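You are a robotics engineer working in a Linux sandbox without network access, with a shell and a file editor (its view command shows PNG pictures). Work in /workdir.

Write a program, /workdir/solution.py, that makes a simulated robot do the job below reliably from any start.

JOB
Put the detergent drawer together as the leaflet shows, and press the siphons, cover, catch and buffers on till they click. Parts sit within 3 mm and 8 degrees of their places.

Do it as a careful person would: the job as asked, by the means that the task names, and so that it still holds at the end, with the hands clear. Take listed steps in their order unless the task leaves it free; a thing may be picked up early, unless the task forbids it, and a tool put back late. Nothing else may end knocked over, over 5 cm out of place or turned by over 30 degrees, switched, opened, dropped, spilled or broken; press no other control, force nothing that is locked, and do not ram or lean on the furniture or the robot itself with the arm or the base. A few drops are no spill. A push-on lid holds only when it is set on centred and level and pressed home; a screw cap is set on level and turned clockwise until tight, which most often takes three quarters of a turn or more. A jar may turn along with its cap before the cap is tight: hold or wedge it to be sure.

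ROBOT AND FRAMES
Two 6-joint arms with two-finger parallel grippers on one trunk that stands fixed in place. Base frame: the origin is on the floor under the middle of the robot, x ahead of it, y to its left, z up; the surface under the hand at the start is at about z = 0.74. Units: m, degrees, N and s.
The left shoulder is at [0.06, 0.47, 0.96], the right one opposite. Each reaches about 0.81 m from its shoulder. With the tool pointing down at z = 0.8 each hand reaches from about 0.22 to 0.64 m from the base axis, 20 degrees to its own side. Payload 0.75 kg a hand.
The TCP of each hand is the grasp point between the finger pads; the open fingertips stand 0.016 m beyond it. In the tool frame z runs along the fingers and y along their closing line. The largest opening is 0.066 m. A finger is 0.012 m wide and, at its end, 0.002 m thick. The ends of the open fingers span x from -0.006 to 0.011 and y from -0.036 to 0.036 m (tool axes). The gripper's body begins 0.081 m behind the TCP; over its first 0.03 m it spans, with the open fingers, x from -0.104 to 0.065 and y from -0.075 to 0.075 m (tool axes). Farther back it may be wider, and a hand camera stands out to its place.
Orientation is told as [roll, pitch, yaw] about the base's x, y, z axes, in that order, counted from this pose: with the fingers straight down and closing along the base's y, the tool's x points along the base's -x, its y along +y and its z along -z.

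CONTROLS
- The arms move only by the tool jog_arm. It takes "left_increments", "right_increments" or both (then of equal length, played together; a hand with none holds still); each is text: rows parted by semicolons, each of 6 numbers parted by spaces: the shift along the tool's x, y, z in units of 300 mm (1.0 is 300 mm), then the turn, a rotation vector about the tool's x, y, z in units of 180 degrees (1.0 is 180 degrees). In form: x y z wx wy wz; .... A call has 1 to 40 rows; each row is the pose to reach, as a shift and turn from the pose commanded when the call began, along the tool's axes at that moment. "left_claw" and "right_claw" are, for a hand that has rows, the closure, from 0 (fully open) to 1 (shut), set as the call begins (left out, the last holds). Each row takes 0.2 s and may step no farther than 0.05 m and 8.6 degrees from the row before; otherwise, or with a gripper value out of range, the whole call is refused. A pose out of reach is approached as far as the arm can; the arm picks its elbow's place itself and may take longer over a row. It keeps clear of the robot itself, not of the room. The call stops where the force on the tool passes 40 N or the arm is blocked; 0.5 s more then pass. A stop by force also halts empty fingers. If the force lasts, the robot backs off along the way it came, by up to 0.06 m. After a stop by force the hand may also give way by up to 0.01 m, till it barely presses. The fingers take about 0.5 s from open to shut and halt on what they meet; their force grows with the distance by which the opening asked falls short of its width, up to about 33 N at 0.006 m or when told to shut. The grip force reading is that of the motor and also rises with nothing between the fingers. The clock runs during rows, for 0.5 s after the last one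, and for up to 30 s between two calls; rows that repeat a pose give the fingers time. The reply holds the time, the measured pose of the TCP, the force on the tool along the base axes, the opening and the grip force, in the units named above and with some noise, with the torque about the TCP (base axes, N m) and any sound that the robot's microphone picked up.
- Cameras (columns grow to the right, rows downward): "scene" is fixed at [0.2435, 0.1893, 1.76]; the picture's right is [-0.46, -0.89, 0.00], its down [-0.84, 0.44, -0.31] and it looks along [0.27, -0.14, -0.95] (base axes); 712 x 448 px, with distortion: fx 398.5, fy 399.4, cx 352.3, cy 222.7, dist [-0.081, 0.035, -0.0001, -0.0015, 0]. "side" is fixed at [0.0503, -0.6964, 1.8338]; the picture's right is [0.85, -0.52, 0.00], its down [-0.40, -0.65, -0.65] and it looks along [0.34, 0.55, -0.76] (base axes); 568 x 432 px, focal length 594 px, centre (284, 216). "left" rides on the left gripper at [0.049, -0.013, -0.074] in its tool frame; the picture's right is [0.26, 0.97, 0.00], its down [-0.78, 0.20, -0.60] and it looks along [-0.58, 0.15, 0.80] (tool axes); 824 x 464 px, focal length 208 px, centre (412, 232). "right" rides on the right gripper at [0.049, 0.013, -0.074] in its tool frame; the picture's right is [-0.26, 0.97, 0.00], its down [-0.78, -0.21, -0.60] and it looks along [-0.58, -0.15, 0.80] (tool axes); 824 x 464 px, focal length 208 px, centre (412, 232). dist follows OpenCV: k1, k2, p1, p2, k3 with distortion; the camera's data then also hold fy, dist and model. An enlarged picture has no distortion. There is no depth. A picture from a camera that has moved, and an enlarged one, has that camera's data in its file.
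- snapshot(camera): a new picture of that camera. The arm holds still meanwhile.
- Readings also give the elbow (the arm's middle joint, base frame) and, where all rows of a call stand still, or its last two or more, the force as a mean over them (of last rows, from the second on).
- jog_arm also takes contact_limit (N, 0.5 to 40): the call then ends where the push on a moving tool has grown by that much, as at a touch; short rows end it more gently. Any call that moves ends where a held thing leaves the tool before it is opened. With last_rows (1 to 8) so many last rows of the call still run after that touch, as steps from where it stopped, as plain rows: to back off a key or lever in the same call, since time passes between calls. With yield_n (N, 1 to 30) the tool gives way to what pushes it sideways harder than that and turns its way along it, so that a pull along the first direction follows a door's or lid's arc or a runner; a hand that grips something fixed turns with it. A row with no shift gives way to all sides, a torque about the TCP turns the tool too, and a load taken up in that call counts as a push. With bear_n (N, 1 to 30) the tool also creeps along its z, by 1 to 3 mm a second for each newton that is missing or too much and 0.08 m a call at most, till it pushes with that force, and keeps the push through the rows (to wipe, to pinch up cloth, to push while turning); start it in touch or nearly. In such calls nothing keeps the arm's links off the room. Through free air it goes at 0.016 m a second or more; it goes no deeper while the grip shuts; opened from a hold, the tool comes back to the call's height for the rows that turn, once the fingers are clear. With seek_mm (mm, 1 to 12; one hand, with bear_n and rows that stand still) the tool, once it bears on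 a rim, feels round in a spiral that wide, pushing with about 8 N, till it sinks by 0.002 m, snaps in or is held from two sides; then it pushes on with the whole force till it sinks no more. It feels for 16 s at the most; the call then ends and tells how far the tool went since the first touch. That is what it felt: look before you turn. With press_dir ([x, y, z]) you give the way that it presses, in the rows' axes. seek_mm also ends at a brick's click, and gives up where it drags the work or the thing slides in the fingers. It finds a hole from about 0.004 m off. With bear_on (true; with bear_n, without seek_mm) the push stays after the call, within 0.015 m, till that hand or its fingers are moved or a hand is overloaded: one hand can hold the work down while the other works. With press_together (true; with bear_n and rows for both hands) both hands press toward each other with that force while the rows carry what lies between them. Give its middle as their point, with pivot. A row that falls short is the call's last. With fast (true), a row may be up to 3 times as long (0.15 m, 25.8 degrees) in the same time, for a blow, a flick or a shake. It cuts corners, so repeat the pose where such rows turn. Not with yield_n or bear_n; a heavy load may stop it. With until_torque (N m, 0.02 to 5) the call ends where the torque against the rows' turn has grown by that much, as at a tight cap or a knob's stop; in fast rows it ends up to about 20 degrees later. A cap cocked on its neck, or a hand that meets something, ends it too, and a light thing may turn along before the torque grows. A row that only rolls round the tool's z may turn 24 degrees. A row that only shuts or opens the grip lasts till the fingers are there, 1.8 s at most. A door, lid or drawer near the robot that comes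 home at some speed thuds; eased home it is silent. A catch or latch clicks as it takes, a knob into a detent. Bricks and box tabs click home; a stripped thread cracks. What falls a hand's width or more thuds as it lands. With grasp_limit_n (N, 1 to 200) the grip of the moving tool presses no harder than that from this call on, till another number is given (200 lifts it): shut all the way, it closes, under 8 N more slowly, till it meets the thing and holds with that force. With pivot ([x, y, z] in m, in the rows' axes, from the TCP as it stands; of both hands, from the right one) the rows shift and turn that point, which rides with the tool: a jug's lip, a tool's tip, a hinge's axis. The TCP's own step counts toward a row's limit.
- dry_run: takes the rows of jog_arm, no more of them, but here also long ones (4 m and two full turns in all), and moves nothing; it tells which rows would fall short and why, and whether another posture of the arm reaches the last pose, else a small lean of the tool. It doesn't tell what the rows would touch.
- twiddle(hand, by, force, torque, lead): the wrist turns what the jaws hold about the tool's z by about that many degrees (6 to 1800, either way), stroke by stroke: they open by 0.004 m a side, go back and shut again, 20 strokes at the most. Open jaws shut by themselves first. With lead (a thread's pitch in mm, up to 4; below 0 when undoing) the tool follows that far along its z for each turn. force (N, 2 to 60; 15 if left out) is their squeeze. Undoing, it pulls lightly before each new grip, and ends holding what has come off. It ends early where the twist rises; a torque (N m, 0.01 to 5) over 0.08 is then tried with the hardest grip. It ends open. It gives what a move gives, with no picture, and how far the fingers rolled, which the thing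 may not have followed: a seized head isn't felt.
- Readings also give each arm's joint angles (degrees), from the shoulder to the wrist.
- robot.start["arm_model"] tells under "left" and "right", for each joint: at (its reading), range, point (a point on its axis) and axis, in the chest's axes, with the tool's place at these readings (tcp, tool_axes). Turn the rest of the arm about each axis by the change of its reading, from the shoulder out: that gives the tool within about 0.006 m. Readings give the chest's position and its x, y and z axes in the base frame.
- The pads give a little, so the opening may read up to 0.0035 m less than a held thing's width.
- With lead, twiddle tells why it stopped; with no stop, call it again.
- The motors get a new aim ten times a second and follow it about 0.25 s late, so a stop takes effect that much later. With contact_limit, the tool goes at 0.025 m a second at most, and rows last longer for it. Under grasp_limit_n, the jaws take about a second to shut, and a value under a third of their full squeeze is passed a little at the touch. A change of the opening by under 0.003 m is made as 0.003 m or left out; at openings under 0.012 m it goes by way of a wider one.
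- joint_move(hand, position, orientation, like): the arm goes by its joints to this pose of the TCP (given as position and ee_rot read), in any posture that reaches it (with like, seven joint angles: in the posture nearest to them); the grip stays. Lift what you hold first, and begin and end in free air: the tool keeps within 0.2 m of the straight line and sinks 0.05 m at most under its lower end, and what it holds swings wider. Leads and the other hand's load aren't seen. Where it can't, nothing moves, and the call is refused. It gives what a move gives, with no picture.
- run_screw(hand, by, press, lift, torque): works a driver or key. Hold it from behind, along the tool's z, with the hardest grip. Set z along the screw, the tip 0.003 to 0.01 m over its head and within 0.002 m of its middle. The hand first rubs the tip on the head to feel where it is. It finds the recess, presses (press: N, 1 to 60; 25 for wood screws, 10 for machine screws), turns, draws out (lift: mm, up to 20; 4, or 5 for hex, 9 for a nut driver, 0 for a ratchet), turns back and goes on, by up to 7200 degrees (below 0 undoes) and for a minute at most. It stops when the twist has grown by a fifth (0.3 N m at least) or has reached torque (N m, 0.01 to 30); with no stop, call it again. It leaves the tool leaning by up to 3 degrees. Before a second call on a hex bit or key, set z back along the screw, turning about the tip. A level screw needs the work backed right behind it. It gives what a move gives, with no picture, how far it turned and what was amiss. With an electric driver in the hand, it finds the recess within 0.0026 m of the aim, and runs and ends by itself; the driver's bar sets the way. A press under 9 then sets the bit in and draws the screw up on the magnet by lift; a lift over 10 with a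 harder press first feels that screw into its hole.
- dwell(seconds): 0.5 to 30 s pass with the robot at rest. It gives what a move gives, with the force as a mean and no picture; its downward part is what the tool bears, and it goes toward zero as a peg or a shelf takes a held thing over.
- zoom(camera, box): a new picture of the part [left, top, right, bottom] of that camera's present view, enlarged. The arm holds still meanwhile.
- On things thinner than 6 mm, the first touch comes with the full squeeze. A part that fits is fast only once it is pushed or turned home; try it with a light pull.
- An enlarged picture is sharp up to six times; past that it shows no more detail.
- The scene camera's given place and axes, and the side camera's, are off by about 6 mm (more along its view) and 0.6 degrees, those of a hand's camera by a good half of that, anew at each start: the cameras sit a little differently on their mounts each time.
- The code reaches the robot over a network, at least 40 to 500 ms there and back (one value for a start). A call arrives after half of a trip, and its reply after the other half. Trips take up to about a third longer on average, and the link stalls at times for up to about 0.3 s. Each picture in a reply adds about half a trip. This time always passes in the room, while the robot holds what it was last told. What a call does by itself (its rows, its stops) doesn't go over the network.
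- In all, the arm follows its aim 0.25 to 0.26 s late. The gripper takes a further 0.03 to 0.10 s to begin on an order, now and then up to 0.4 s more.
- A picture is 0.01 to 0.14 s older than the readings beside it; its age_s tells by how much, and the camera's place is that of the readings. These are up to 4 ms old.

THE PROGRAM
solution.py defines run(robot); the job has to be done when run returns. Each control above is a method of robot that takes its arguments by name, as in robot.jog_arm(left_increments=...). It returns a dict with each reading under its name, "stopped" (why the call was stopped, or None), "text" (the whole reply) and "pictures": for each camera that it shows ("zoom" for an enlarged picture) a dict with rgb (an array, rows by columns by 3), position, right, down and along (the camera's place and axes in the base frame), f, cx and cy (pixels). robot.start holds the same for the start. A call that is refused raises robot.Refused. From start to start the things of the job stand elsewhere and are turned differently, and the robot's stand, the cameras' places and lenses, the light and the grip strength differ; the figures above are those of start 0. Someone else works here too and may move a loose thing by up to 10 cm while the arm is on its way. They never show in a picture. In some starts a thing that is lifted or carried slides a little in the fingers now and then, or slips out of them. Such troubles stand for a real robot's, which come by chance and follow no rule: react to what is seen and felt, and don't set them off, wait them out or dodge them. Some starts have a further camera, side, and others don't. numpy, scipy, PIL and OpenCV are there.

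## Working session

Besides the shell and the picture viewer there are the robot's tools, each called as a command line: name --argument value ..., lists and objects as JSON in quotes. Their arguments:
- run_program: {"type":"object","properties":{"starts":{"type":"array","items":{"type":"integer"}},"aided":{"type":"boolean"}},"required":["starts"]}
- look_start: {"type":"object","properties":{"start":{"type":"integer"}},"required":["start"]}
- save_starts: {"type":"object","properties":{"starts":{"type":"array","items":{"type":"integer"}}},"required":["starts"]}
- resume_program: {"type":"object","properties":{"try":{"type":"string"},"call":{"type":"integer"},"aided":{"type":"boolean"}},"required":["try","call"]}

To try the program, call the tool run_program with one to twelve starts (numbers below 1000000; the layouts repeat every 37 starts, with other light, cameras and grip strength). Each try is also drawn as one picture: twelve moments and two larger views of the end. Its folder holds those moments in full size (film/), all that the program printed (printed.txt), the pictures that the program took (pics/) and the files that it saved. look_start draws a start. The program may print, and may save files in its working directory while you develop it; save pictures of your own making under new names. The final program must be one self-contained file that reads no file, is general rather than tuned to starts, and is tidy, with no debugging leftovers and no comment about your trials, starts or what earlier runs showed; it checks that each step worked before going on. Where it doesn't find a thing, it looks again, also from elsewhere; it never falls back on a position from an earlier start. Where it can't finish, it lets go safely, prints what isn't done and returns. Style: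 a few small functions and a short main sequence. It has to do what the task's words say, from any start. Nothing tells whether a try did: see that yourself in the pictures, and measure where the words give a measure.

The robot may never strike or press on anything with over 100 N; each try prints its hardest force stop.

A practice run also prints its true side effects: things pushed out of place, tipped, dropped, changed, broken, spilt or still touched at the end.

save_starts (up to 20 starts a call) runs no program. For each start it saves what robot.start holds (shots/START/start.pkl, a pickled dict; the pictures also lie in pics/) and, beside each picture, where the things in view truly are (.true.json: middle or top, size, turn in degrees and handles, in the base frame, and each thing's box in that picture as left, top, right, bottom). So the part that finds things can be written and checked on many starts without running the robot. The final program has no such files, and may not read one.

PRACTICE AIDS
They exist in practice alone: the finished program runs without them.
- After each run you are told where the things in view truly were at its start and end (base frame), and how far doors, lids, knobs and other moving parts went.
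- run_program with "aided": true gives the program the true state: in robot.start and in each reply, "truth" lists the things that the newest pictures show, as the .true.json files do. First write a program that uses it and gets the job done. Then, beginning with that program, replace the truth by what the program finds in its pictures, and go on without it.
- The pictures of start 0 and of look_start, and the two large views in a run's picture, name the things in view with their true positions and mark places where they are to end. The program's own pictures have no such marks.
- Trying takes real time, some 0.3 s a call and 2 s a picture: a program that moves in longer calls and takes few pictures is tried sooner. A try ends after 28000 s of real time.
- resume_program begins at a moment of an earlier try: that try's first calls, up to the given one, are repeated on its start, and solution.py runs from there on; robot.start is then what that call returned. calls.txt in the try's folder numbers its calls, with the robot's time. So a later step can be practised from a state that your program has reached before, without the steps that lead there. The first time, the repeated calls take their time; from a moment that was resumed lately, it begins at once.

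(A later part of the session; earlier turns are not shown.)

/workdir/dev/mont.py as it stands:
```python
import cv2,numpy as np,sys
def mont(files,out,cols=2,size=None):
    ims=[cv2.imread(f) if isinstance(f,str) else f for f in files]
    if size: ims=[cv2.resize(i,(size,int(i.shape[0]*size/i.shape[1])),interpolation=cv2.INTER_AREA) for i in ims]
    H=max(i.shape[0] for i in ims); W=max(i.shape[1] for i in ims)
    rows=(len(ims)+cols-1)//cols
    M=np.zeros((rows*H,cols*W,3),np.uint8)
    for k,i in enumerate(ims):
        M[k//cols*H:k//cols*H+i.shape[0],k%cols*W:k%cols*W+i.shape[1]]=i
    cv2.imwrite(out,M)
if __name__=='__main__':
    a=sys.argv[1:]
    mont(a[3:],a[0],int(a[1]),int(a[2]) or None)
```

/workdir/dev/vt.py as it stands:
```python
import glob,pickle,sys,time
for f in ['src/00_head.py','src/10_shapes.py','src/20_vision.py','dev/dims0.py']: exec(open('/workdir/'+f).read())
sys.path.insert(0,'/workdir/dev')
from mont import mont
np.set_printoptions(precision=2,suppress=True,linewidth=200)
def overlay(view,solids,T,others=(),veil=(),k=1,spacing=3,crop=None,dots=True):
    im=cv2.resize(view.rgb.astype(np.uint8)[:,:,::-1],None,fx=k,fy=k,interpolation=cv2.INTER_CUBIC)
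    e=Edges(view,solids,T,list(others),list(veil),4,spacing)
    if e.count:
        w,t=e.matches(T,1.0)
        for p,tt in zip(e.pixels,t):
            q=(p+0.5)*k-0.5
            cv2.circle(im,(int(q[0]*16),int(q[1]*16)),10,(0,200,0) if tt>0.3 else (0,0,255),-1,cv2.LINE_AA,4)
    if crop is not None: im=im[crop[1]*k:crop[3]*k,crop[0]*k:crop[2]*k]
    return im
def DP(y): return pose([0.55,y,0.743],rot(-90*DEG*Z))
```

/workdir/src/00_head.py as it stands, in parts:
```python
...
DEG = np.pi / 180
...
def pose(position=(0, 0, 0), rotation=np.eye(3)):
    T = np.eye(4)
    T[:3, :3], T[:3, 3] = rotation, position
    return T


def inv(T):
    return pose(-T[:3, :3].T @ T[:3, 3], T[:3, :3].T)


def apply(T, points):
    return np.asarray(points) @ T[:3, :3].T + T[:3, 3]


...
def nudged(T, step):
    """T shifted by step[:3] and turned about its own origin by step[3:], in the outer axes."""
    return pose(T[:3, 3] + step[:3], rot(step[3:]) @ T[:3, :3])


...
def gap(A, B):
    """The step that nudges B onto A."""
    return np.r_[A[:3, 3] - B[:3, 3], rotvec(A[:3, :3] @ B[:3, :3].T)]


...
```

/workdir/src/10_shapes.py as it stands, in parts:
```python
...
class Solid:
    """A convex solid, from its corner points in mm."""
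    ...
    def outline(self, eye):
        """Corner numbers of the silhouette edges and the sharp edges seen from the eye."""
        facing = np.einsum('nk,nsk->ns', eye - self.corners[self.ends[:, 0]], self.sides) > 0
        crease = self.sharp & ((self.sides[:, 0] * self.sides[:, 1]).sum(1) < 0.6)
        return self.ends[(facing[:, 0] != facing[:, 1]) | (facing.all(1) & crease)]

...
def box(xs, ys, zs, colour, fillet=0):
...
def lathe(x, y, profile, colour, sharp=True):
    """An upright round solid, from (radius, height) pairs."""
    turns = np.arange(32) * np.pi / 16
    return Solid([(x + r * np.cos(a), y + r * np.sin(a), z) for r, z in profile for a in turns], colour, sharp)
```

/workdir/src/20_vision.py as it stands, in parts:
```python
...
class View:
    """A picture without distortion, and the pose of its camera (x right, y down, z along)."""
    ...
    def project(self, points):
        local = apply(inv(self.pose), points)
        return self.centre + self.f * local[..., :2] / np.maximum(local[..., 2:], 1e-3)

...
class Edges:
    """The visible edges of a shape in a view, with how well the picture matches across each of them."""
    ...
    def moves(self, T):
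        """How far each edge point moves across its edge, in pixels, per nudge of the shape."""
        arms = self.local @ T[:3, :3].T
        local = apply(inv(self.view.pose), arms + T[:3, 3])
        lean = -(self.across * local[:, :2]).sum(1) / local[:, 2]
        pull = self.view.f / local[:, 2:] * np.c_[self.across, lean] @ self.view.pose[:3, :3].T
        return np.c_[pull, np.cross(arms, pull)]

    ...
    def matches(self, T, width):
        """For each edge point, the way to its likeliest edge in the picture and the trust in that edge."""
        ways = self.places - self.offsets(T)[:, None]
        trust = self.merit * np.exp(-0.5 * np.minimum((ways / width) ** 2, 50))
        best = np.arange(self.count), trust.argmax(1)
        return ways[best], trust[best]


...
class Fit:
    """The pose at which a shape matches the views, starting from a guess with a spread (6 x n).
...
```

```bash
cd /workdir && cat > dev/dims0.py <<'E'
GREY, WHITE, DARK, BLACK = (140, 143, 146), (228, 228, 224), (48, 50, 53), (28, 28, 28)
PINK, BLUE, GREEN, YELLOW, ORANGE = (225, 100, 155), (65, 145, 220), (80, 185, 105), (220, 190, 50), (245, 140, 50)
STEEL, TEAL, WOOD = (105, 110, 116), (25, 70, 72), (150, 112, 72)
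class O:
    def __init__(s,d): s.__dict__.update(d)
DD=dict(L=115,W=70,H=50,t=3,fl=3,ffx=137,ffw=60,fft=3,shx=142,shw=64,shz=34,sht=4,matx0=165,matx1=165,matw=95,
  dy=23,gap=5.2,rt=3,rd=5,rh=47,rc=3,rcx=1,rcf=1,gx=20,sx0=44,sx1=106,srh=47,srd=5,srt=3,pinkx=-62,bluex=85,pr=4.5,ph=35,pc=3,pcr=3,wx=49,wr=3.5,wh=60,wc=3,wcr=2,
  pegx=130,pegy=48,pegr=3.5,pegh=45,pegc=3,pegcr=2,pinx=127,piny=47,pinr=4,pinh=45,pinc=3,pincr=2,m1x=-65,m2x=-53,m3x=-46,my0=35,my1=53,mw=2)
def rib(o,along,wall,mid,th,depth,z0,top,swap):
    s=-np.sign(wall); pts=[]
    for z,h,d in ((z0,th/2,depth),(top-o.rc,th/2,depth),(top,th/2-o.rcx,depth-o.rcf)):
        pts+=[(mid+a*h,wall+s*b,z) for a in (-1,1) for b in (0,d)]
    pts=np.array(pts,float)
    return Solid(pts[:,[1,0,2]] if swap else pts,WHITE)
def drawer(d,mat=True):
    o=O(d); L,W,H,t=o.L,o.W,o.H,o.t
    S=[box((-o.matx0,o.matx1),(-o.matw,o.matw),(-3,0),DARK)]*mat+[box((-L,L),(-W,W),(0,o.fl),WHITE),box((-o.ffx,-L+1),(-o.ffw,o.ffw),(0,o.fft),WHITE),
       box((L-1,o.shx),(-o.shw,o.shw),(o.shz-o.sht,o.shz),WHITE)]
    for s in (-1,1):
        S+=[box((-L,L),(s*W,s*(W-t)),(0,H),WHITE),box((s*L,s*(L-t)),(-W,W),(0,H),WHITE)]
        for a in (-1,1):
            for b in (-1,1):
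                S.append(rib(o,0,s*(L-t),a*o.dy+b*(o.gap+o.rt)/2,o.rt,o.rd,o.fl,o.rh,True))
            S.append(rib(o,0,s*(W-t),-s*o.gx+a*(o.gap+o.rt)/2,o.rt,o.rd,o.fl,o.rh,False))
        S.append(lathe(-o.pinx,s*o.piny,[(o.pinr,o.fft),(o.pinr,o.pinh-o.pinc),(o.pincr,o.pinh)],WHITE))
    for x in (o.sx0,o.sx1): S.append(rib(o,0,W-t,x,o.srt,o.srd,o.fl,o.srh,False))
    for x,c in ((o.pinkx,PINK),(o.bluex,BLUE)): S.append(lathe(x,0,[(o.pr,o.fl),(o.pr,o.ph-o.pc),(o.pcr,o.ph)],c))
    S.append(lathe(o.wx,0,[(o.wr,o.fl),(o.wr,o.wh-o.wc),(o.wcr,o.wh)],WHITE))
    for y in (-o.pegy,0,o.pegy): S.append(lathe(o.pegx,y,[(o.pegr,o.shz),(o.pegr,o.pegh-o.pegc),(o.pegcr,o.pegh)],WHITE))
    for x,s in ((o.m1x,1),(o.m2x,-1),(o.m3x,-1)): S.append(box((x-o.mw,x+o.mw),(s*o.my0,s*o.my1),(o.fl,o.fl+0.1),(100,105,112)))
    return S
E
cat > dev/dimfit.py <<'E'
exec(open('/workdir/dev/vt.py').read())
def ids_of(view,solids,T,local):
    eye=apply(inv(T),view.pose[:3,3]); base=np.cumsum([0]+[len(s.corners) for s in solids])
    E=np.concatenate([s.outline(eye)+b for s,b in zip(solids,base)]); C=np.concatenate([s.corners for s in solids])
    a,b=C[E[:,0]],C[E[:,1]]; u=b-a
    t=np.clip(np.einsum('pek,ek->pe',local[:,None]-a,u)/(u*u).sum(1),0,1)
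    d=np.linalg.norm(a+t[...,None]*u-local[:,None],axis=2); k=d.argmin(1)
    return E[k],t[np.arange(len(k)),k]
def dimfit(model,dims,stations,free,iters=(3,2,2,1.5,1.2,1),prior=2.0,others=lambda st:[],veil=lambda st:[],spacing=4,posesig=0.02,verbose=True):
    """stations: list of dict(views=[...],T=pose)"""
    dims=dict(dims); d0=dict(dims); n=len(free)
    for w in iters:
        S=model(dims); C=np.concatenate([s.corners for s in S])
        dC=np.stack([(np.concatenate([s.corners for s in model({**dims,k:dims[k]+0.01})])-C)/0.01 for k in free],-1)
        N=n+6*len(stations); H=np.zeros((N,N)); g=np.zeros(N); sc=[]
        for i,st in enumerate(stations):
            T=st['T']; tot=[]
            for v in st['views']:
                k=max(1,v.f/np.linalg.norm(v.pose[:3,3]-T[:3,3])/3000)
                e=Edges(v,S,T,others(st),veil(st),int(3*w*k+3),spacing)
                if e.count<4: continue
                ways,trust=e.matches(T,w*k); M=e.moves(T); E,t=ids_of(v,S,T,e.local)
                dP=dC[E[:,0]]*(1-t)[:,None,None]+dC[E[:,1]]*t[:,None,None]
                J=np.zeros((e.count,N)); J[:,:n]=np.einsum('pk,pkn->pn',M[:,:3]@T[:3,:3],dP); J[:,n+6*i:n+6*i+6]=M
                wt=trust/(0.5*k)**2*0.2; H+=J.T@(J*wt[:,None]); g+=J.T@(wt*ways); tot.append(trust.mean())
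            sc.append(np.mean(tot) if tot else 0)
        P=np.r_[np.full(n,1/prior**2),np.full(N-n,1/posesig**2)]; g[:n]-=P[:n]*np.array([dims[k]-d0[k] for k in free])
        Cv=np.linalg.inv(H+np.diag(P)); x=Cv@g
        for j,k in enumerate(free): dims[k]+=x[j]
        for i,st in enumerate(stations): st['T']=nudged(st['T'],x[n+6*i:n+6*i+6])
    if verbose:
        print('scores',np.array(sc)); print(', '.join('%s=%.2f(%.2f)'%(k,dims[k],Cv[j,j]**.5) for j,k in enumerate(free)))
    return dims
def dark_veil(view):
    pass
E
cat > dev/t4.py <<'E'
exec(open('dev/dimfit.py').read())
st=[]; S=drawer(DD)
for run,y in (('006_start5',0.02),('006_start14',-0.08),('006_start1',-0.08)):
    o=pickle.load(open(f'runs/{run}/out.pkl','rb'))
    for cam in ('scene','side'):
        if f'{cam}_detergent_drawer_0' not in o: continue
        V=[View(o[f'{cam}_detergent_drawer_{j}']) for j in (0,1)]
        f=Fit(V,S,DP(y),np.diag([.01,.01,.008,.01,.01,.01])); st.append(dict(views=V,T=f.pose,name=run+cam)); print(run,cam,gap(f.pose,DP(y))*1000,f.score)
o=pickle.load(open('runs/013_start1/out.pkl','rb'))
for k in 'abcde':
    v=View(o[k]); r=v.pose[:3,3]-DP(-0.08)[:3,3]
    A=np.zeros((6,6)); A[:3,:3]=np.eye(3)*0.006; A[3:,3:]=np.eye(3)*0.045; A[:3,3:]=np.cross(np.eye(3),-r).T*0.045
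    f=Fit([v],S,DP(-0.08),A); g=gap(f.pose,DP(-0.08)); print(k,g[:3]*1000,g[3:]/DEG,f.score)
    V=[View(o[n]) for n in o if n.startswith(k+'_')]
    st.append(dict(views=V,T=f.pose,name=k))
pickle.dump([s['T'] for s in st],open('v/T.pkl','wb'))
d=dimfit(drawer,DD,st,[k for k in DD if k not in('W',)],iters=(4,3,3,2,2,1.5,1.2,1,1))
pickle.dump((d,[s['T'] for s in st]),open('v/T.pkl','wb'))
S=drawer(d)
mont([overlay(s['views'][j],S,s['T']) for s in (st[0],st[-5],st[-3],st[-1]) for j in (0,1)],'v/a.png',2)
E
time python3 dev/t4.py
```

```text
006_start5 scene [-2.28 -6.22  2.56 -9.94  2.03 -1.1 ] 0.5405394019732477
006_start5 side [ 3.88 -5.38  3.38 11.25 -4.85  1.01] 0.537963762430524
006_start14 scene [-15.9    2.94   3.23   0.15   9.16   1.31] 0.6987482305165343
006_start14 side [-1.68 -3.42 -2.62 -0.19  2.98 -0.21] 0.2076475661255849
006_start1 scene [ 3.48 16.87 -1.19 -0.95 -6.5   5.95] 0.6566575712624665
006_start1 side [  2.66  -6.04  -4.09 -12.13   1.75   0.16] 0.6001031657470851
a [-1.29 -7.65  0.98] [ 0.26 -0.66  0.53] 0.5366325644801321
b [-8.08 -2.14 -0.12] [-0.75  0.17  0.77] 0.509965980664583
c [ 0.61 -8.18  0.91] [-0.42 -0.36  0.25] 0.5572040622687036
d [-1.93 -3.13 -1.62] [ 0.01 -0.32  0.67] 0.5697440932504357
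e [ -7.61 -16.89   1.22] [ 0.93 -5.34 -3.67] 0.6291897048305485
scores [0.69 0.63 0.74 0.28 0.72 0.72 0.43 0.38 0.47 0.54 0.66]
L=114.78(0.02), H=49.79(0.02), t=2.82(0.01), fl=4.04(0.03), ffx=137.67(0.03), ffw=60.01(0.03), fft=4.63(0.03), shx=140.80(0.03), shw=63.97(0.03), shz=35.62(0.03), sht=4.55(0.03), matx0=164.22(0.03), matx1=164.27(0.03), matw=94.45(0.01), dy=23.42(0.01), gap=4.65(0.02), rt=3.56(0.02), rd=6.22(0.02), rh=46.33(0.05), rc=2.17(0.11), rcx=1.27(0.02), rcf=1.14(0.06), gx=19.97(0.02), sx0=41.66(0.02), sx1=104.71(0.03), srh=46.66(0.08), srd=6.31(0.03), srt=3.68(0.03), pinkx=-61.87(0.03), bluex=83.96(0.03), pr=4.31(0.01), ph=37.83(0.05), pc=1.97(0.12), pcr=3.21(0.03), wx=47.88(0.03), wr=3.47(0.01), wh=60.76(0.08), wc=2.58(0.29), wcr=2.70(0.05), pegx=127.90(0.04), pegy=49.82(0.04), pegr=3.35(0.03), pegh=46.14(0.05), pegc=3.74(0.50), pegcr=2.66(0.03), pinx=127.64(0.04), piny=45.00(0.02), pinr=4.05(0.01), pinh=43.27(0.08), pinc=3.49(0.15), pincr=1.64(0.06), m1x=-65.86(0.03), m2x=-53.60(0.03), m3x=-46.35(0.03), my0=35.03(0.04), my1=52.83(0.06), mw=1.78(0.01)
real	0m40.278s
user	1m4.865s
sys	0m3.455s
```

View /workdir/v/a.png

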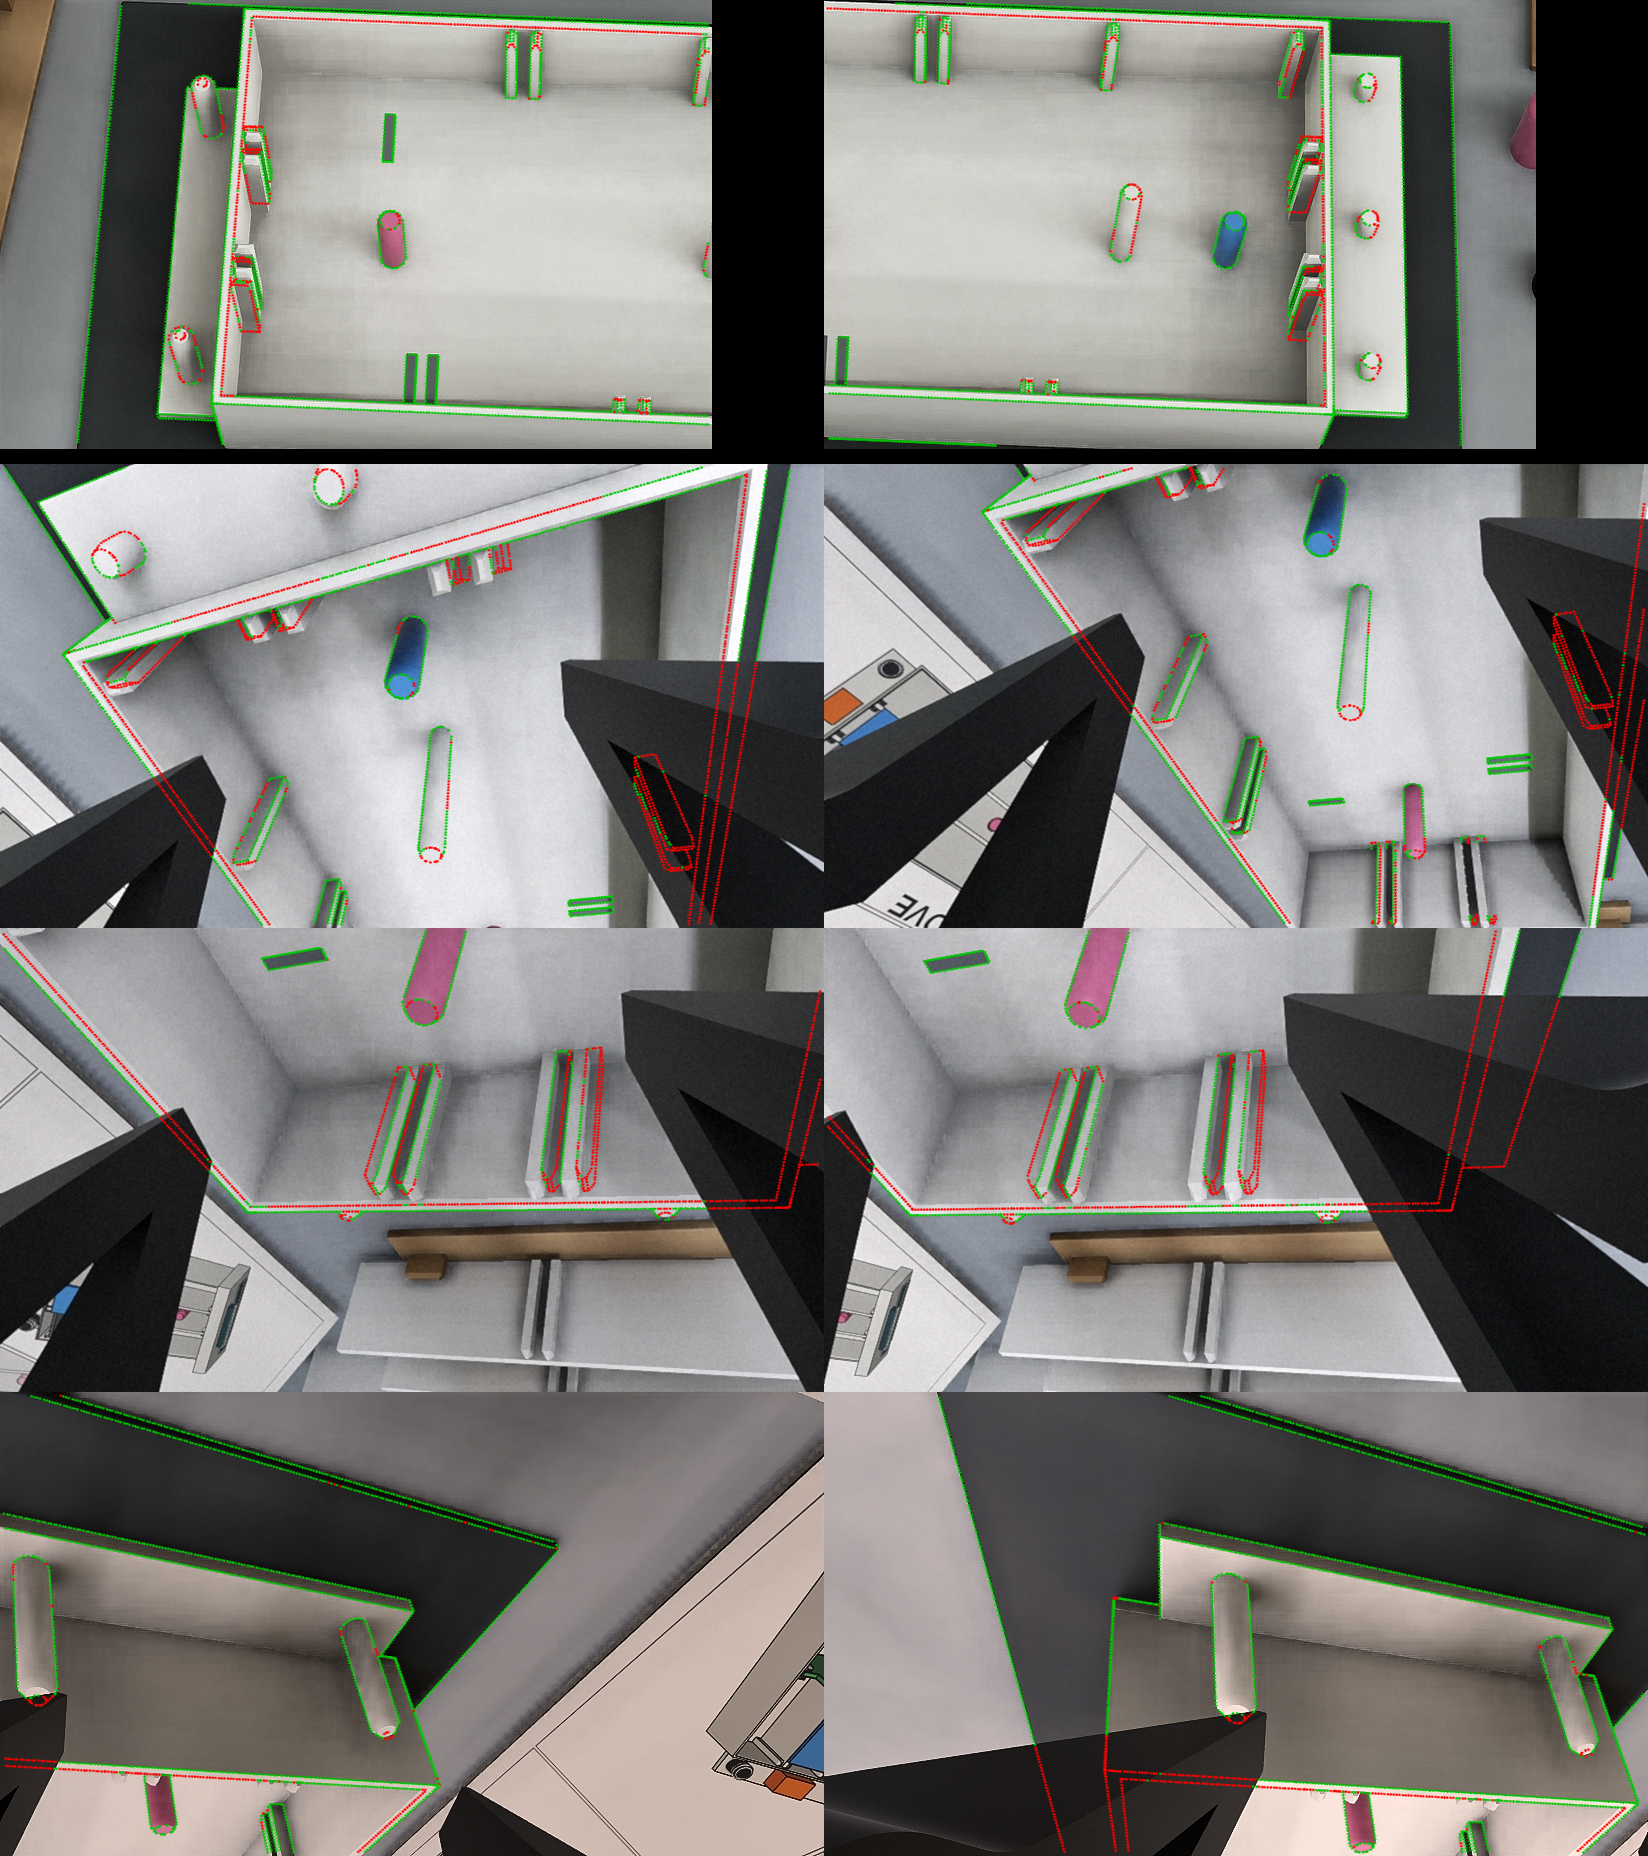

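```bash
cd /workdir && cat > dev/t4.py <<'E'
exec(open('dev/dimfit.py').read())
st=[]
for run,y in (('006_start5',0.02),('006_start14',-0.08),('006_start1',-0.08)):
    o=pickle.load(open(f'runs/{run}/out.pkl','rb'))
    for cam in ('scene','side'):
        if f'{cam}_detergent_drawer_0' not in o: continue
        st.append(dict(views=[View(o[f'{cam}_detergent_drawer_{j}']) for j in (0,1)]))
o=pickle.load(open('runs/013_start1/out.pkl','rb'))
for k in 'abcde': st.append(dict(views=[View(o[n]) for n in o if n.startswith(k+'_')]))
d,Ts=pickle.load(open('v/T.pkl','rb'))
for s,T in zip(st,Ts): s['T']=T
del st[3]
d.update(dy=20,t=2.4,gap=5,rt=3,rd=6.5,srd=6.5,srt=3,rh=47,srh=47,sx0=42,sx1=105,wh=60,pinh=44,pincr=2.5,pinc=3,pegh=46,fl=4,H=50,L=115)
d=dimfit(drawer,d,st,[k for k in DD if k not in('W',)],iters=(3,2,2,1.5,1.2,1,1))
pickle.dump((d,[s['T'] for s in st]),open('v/T2.pkl','wb'))
S=drawer(d)
mont([overlay(st[i]['views'][j],S,st[i]['T']) for i,j in ((0,0),(0,1),(-5,0),(-4,1),(-3,0),(-3,3))],'v/a.png',2)
E
time python3 dev/t4.py
```

```text
scores [0.75 0.68 0.76 0.78 0.74 0.46 0.47 0.56 0.54 0.66]
L=114.87(0.02), H=49.91(0.02), t=2.27(0.01), fl=4.14(0.03), ffx=137.73(0.03), ffw=60.04(0.03), fft=4.64(0.03), shx=140.83(0.03), shw=64.02(0.03), shz=35.57(0.03), sht=4.53(0.03), matx0=164.29(0.03), matx1=164.33(0.03), matw=94.49(0.01), dy=19.94(0.01), gap=4.57(0.02), rt=3.64(0.01), rd=6.82(0.01), rh=47.14(0.12), rc=0.49(0.12), rcx=0.98(0.42), rcf=1.28(1.86), gx=20.04(0.02), sx0=41.52(0.02), sx1=104.21(0.03), srh=46.71(0.13), srd=6.82(0.03), srt=3.63(0.03), pinkx=-61.87(0.03), bluex=83.82(0.03), pr=4.30(0.01), ph=37.83(0.05), pc=2.08(0.13), pcr=3.21(0.02), wx=47.93(0.03), wr=3.45(0.01), wh=59.98(0.08), wc=1.28(0.18), wcr=2.58(0.05), pegx=127.72(0.03), pegy=49.92(0.03), pegr=3.45(0.03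), pegh=45.93(0.05), pegc=1.64(0.18), pegcr=2.58(0.03), pinx=127.72(0.04), piny=45.01(0.02), pinr=4.05(0.01), pinh=43.43(0.08), pinc=3.68(0.15), pincr=1.80(0.06), m1x=-65.93(0.03), m2x=-53.60(0.03), m3x=-46.35(0.03), my0=35.04(0.04), my1=52.80(0.05), mw=1.78(0.01)
real	0m25.546s
user	0m40.746s
sys	0m2.238s
```

View /workdir/v/a.png

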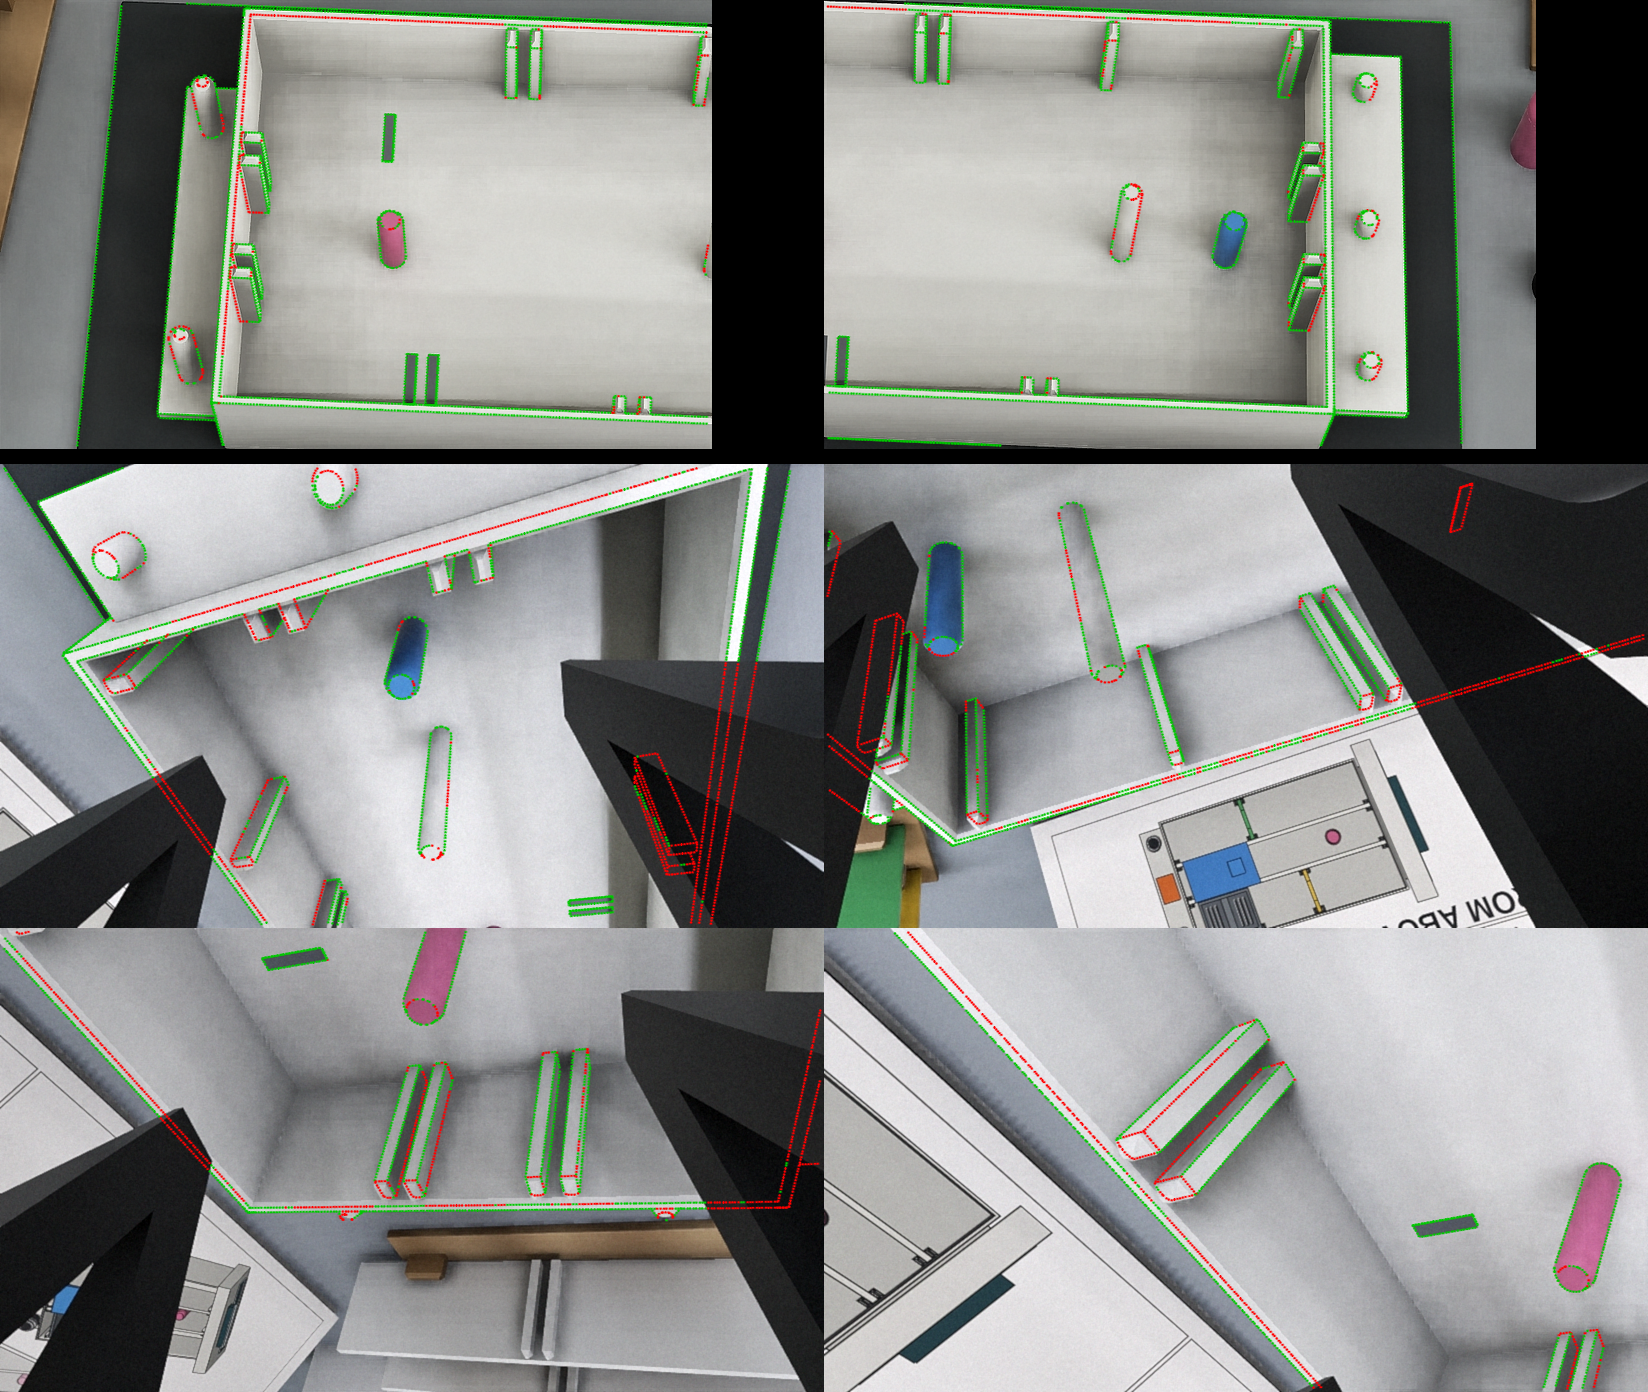

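```bash
cd /workdir && cat >> dev/dims0.py <<'E'
PD=dict(
 divider=dict(L=111.5,T=2,H=46,gx=20,gap=4.8,rt=3.5,rd=5,rh=43,rc=2,rcx=1.2,rcf=0.1),
 gate=dict(L=22,T=2,H=48,tw=9,th=62),
 sieve=dict(L=29,W=21.5,H=40,t=2.5,hx=4,hy=18,hz0=20,hz=62,hf=1.5),
 front=dict(x0=8,x1=16,W=84,H=60,hx=16,hw=40,hz0=36,hz1=48,f=2,pw=66,pz0=12,pz1=30),
 siphon=dict(r=8,H=40,c=2,cr=6.5),
 cover=dict(L=38,W=22,T=3,kx=-22,k=8,ky=8,H=18,f=1.5),
 buffer=dict(r=9,H=16,c=2,cr=7.5),
 catch=dict(L=10,W=14,H=17,f=1.5),
 dholder=dict(L=45,W=90,H=5,y=75,w=8,g=2.5,t=4,h=17,x=24),
 gholder=dict(L=28,W=45,H=5,y=24,w=15,g=2.5,t=4,h=17))
def divider(d):
    o=O(d); return [box((-o.L,o.L),(-o.T,o.T),(0,o.H),WHITE)]+[rib(o,0,1e-9,o.gx+a*(o.gap+o.rt)/2,o.rt,o.T+o.rd,0,o.rh,False) for a in (-1,1)]
def gate(d,c=GREEN):
    o=O(d); return [box((-o.L,o.L),(-o.T,o.T),(0,o.H),c),box((-o.tw,o.tw),(-o.T,o.T),(o.H-1,o.th),c)]
def sieve(d):
    o=O(d); S=[box((-o.L,o.L),(-o.W,o.W),(0,2),STEEL),box((-o.hx,o.hx),(-o.hy,o.hy),(o.hz0,o.hz),STEEL)]
    for s in (-1,1): S+=[box((-o.L,o.L),(s*o.W,s*(o.W-o.t)),(0,o.H),STEEL),box((s*o.L,s*(o.L-o.t)),(-o.W,o.W),(0,o.H),STEEL)]
    return S
def front(d):
    o=O(d); return [box((-o.x0,o.x1),(-o.W,o.W),(0,o.H),WHITE),box((-o.hx,0),(-o.hw,o.hw),(o.hz0,o.hz1),TEAL),box((-o.x0-0.2,0),(-o.pw,o.pw),(o.pz0,o.pz1),TEAL)]
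def siphon(d,c=PINK):
    o=O(d); return [lathe(0,0,[(o.r,0),(o.r,o.H-o.c),(o.cr,o.H)],c)]
def buffer(d): return siphon(d,BLACK)
def cover(d):
    o=O(d); return [box((-o.L,o.L),(-o.W,o.W),(0,o.T),BLUE),box((o.kx-o.k,o.kx+o.k),(-o.ky,o.ky),(1,o.H),BLUE)]
def catch(d):
    o=O(d); return [box((-o.L,o.L),(-o.W,o.W),(0,o.H),ORANGE,o.f)]
def dholder(d):
    o=O(d); return [box((-o.L,o.L),(-o.W,o.W),(0,o.H),WOOD)]+[box((a*o.x+b*o.g,a*o.x+b*(o.g+o.t)),(c*o.y-o.w,c*o.y+o.w),(1,o.h),WOOD) for a in (-1,1) for b in (-1,1) for c in (-1,1)]
def gholder(d):
    o=O(d); return [box((-o.L,o.L),(-o.W,o.W),(0,o.H),WOOD)]+[box((-o.w,o.w),(a*o.y+b*o.g,a*o.y+b*(o.g+o.t)),(1,o.h),WOOD) for a in (-1,1) for b in (-1,1)]
def TP(t): return pose([t['centre'][0],t['centre'][1],t['foot_top_z'][0]],rot(t['yaw']*DEG*Z))
E
cat > dev/t5.py <<'E'
exec(open('dev/dimfit.py').read())
import json
def truth(s): return json.load(open(f'shots/{s}/pics/000_scene.true.json'))['things']
jobs=[('powder_sieve',sieve,'sieve',lambda d:sieve(d),['H','t','hx','hy','W','hz0','hz']),('drawer_front',front,'front',front,['x0','x1','H','hx','hw','hz0','hz1']),('liquid_gate',gate,'gate',gate,['T','H','tw','L']),
('pink_siphon',siphon,'siphon',siphon,['r','c','cr']),('softener_cover',cover,'cover',cover,['W','T','kx','k','ky','H']),('rubber_buffer',buffer,'buffer',buffer,['r','c','cr']),('release_catch',catch,'catch',catch,['L','H','f'])]
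ims=[]
for name,_,key,model,free in jobs:
    st=[]
    for s in (5,14):
        o=pickle.load(open(f'runs/005_start{s}/out.pkl','rb'))
        for k in o:
            if name in k:
                v=View(o[k]); c=[t for t in truth(s) if t['name']==name.replace('_',' ')]
                if not c: continue
                t=min(c,key=lambda t:np.linalg.norm(v.project(np.array(t['centre']))-v.size/2)); T=TP(t)
                f=Fit([v],model(PD[key]),T,np.diag([.008,.008,.002,.005,.005,.02]))
                if f.score>0.3: st.append(dict(views=[v],T=f.pose))
    print(name); d=dimfit(model,PD[key],st,free,iters=(6,5,4,3,2,2,1.5,1),prior=4,posesig=0.002,spacing=3)
    for s in st[:4]:
        v=s['views'][0]; c=np.clip(v.project(s['T'][:3,3]+[0,0,0.02]).astype(int),110,v.size-110)
        ims.append(cv2.resize(overlay(v,model(d),s['T'],k=2,crop=(c[0]-110,c[1]-110,c[0]+110,c[1]+110)) if key!='front' else overlay(v,model(d),s['T']),(380,380)))
mont(ims,'v/a.png',4)
E
time python3 dev/t5.py
```

```text
powder_sieve
scores [0.47 0.45 0.53 0.49]
H=42.68(0.07), t=0.09(0.02), hx=4.04(0.03), hy=18.23(0.06), W=20.92(0.02), hz0=20.04(0.12), hz=61.75(0.10)
drawer_front
scores [0.87 0.74 0.84]
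x0=5.57(1.08), x1=16.35(1.08), H=59.42(0.11), hx=15.23(1.08), hw=39.61(0.09), hz0=39.46(0.54), hz1=45.97(0.34)
liquid_gate
scores [0.53 0.6  0.49 0.52]
T=2.01(0.03), H=45.81(0.10), tw=9.82(0.06), L=22.13(0.05)
pink_siphon
scores [0.57 0.64 0.64]
r=7.91(0.04), c=1.93(0.27), cr=6.78(0.05)
softener_cover
scores [0.81 0.77 0.7  0.77]
W=22.01(0.02), T=2.46(0.06), kx=-18.25(0.05), k=8.10(0.05), ky=7.56(0.04), H=16.40(0.09)
rubber_buffer
scores [0.73 0.73 0.67 0.68 0.78 0.79 0.66]
r=9.03(0.03), c=3.16(0.19), cr=7.54(0.04)
release_catch
scores [0.54 0.57 0.63 0.66]
L=9.55(0.08), H=17.18(0.36), f=0.44(0.26)
real	0m4.408s
user	0m5.988s
sys	0m0.229s
```

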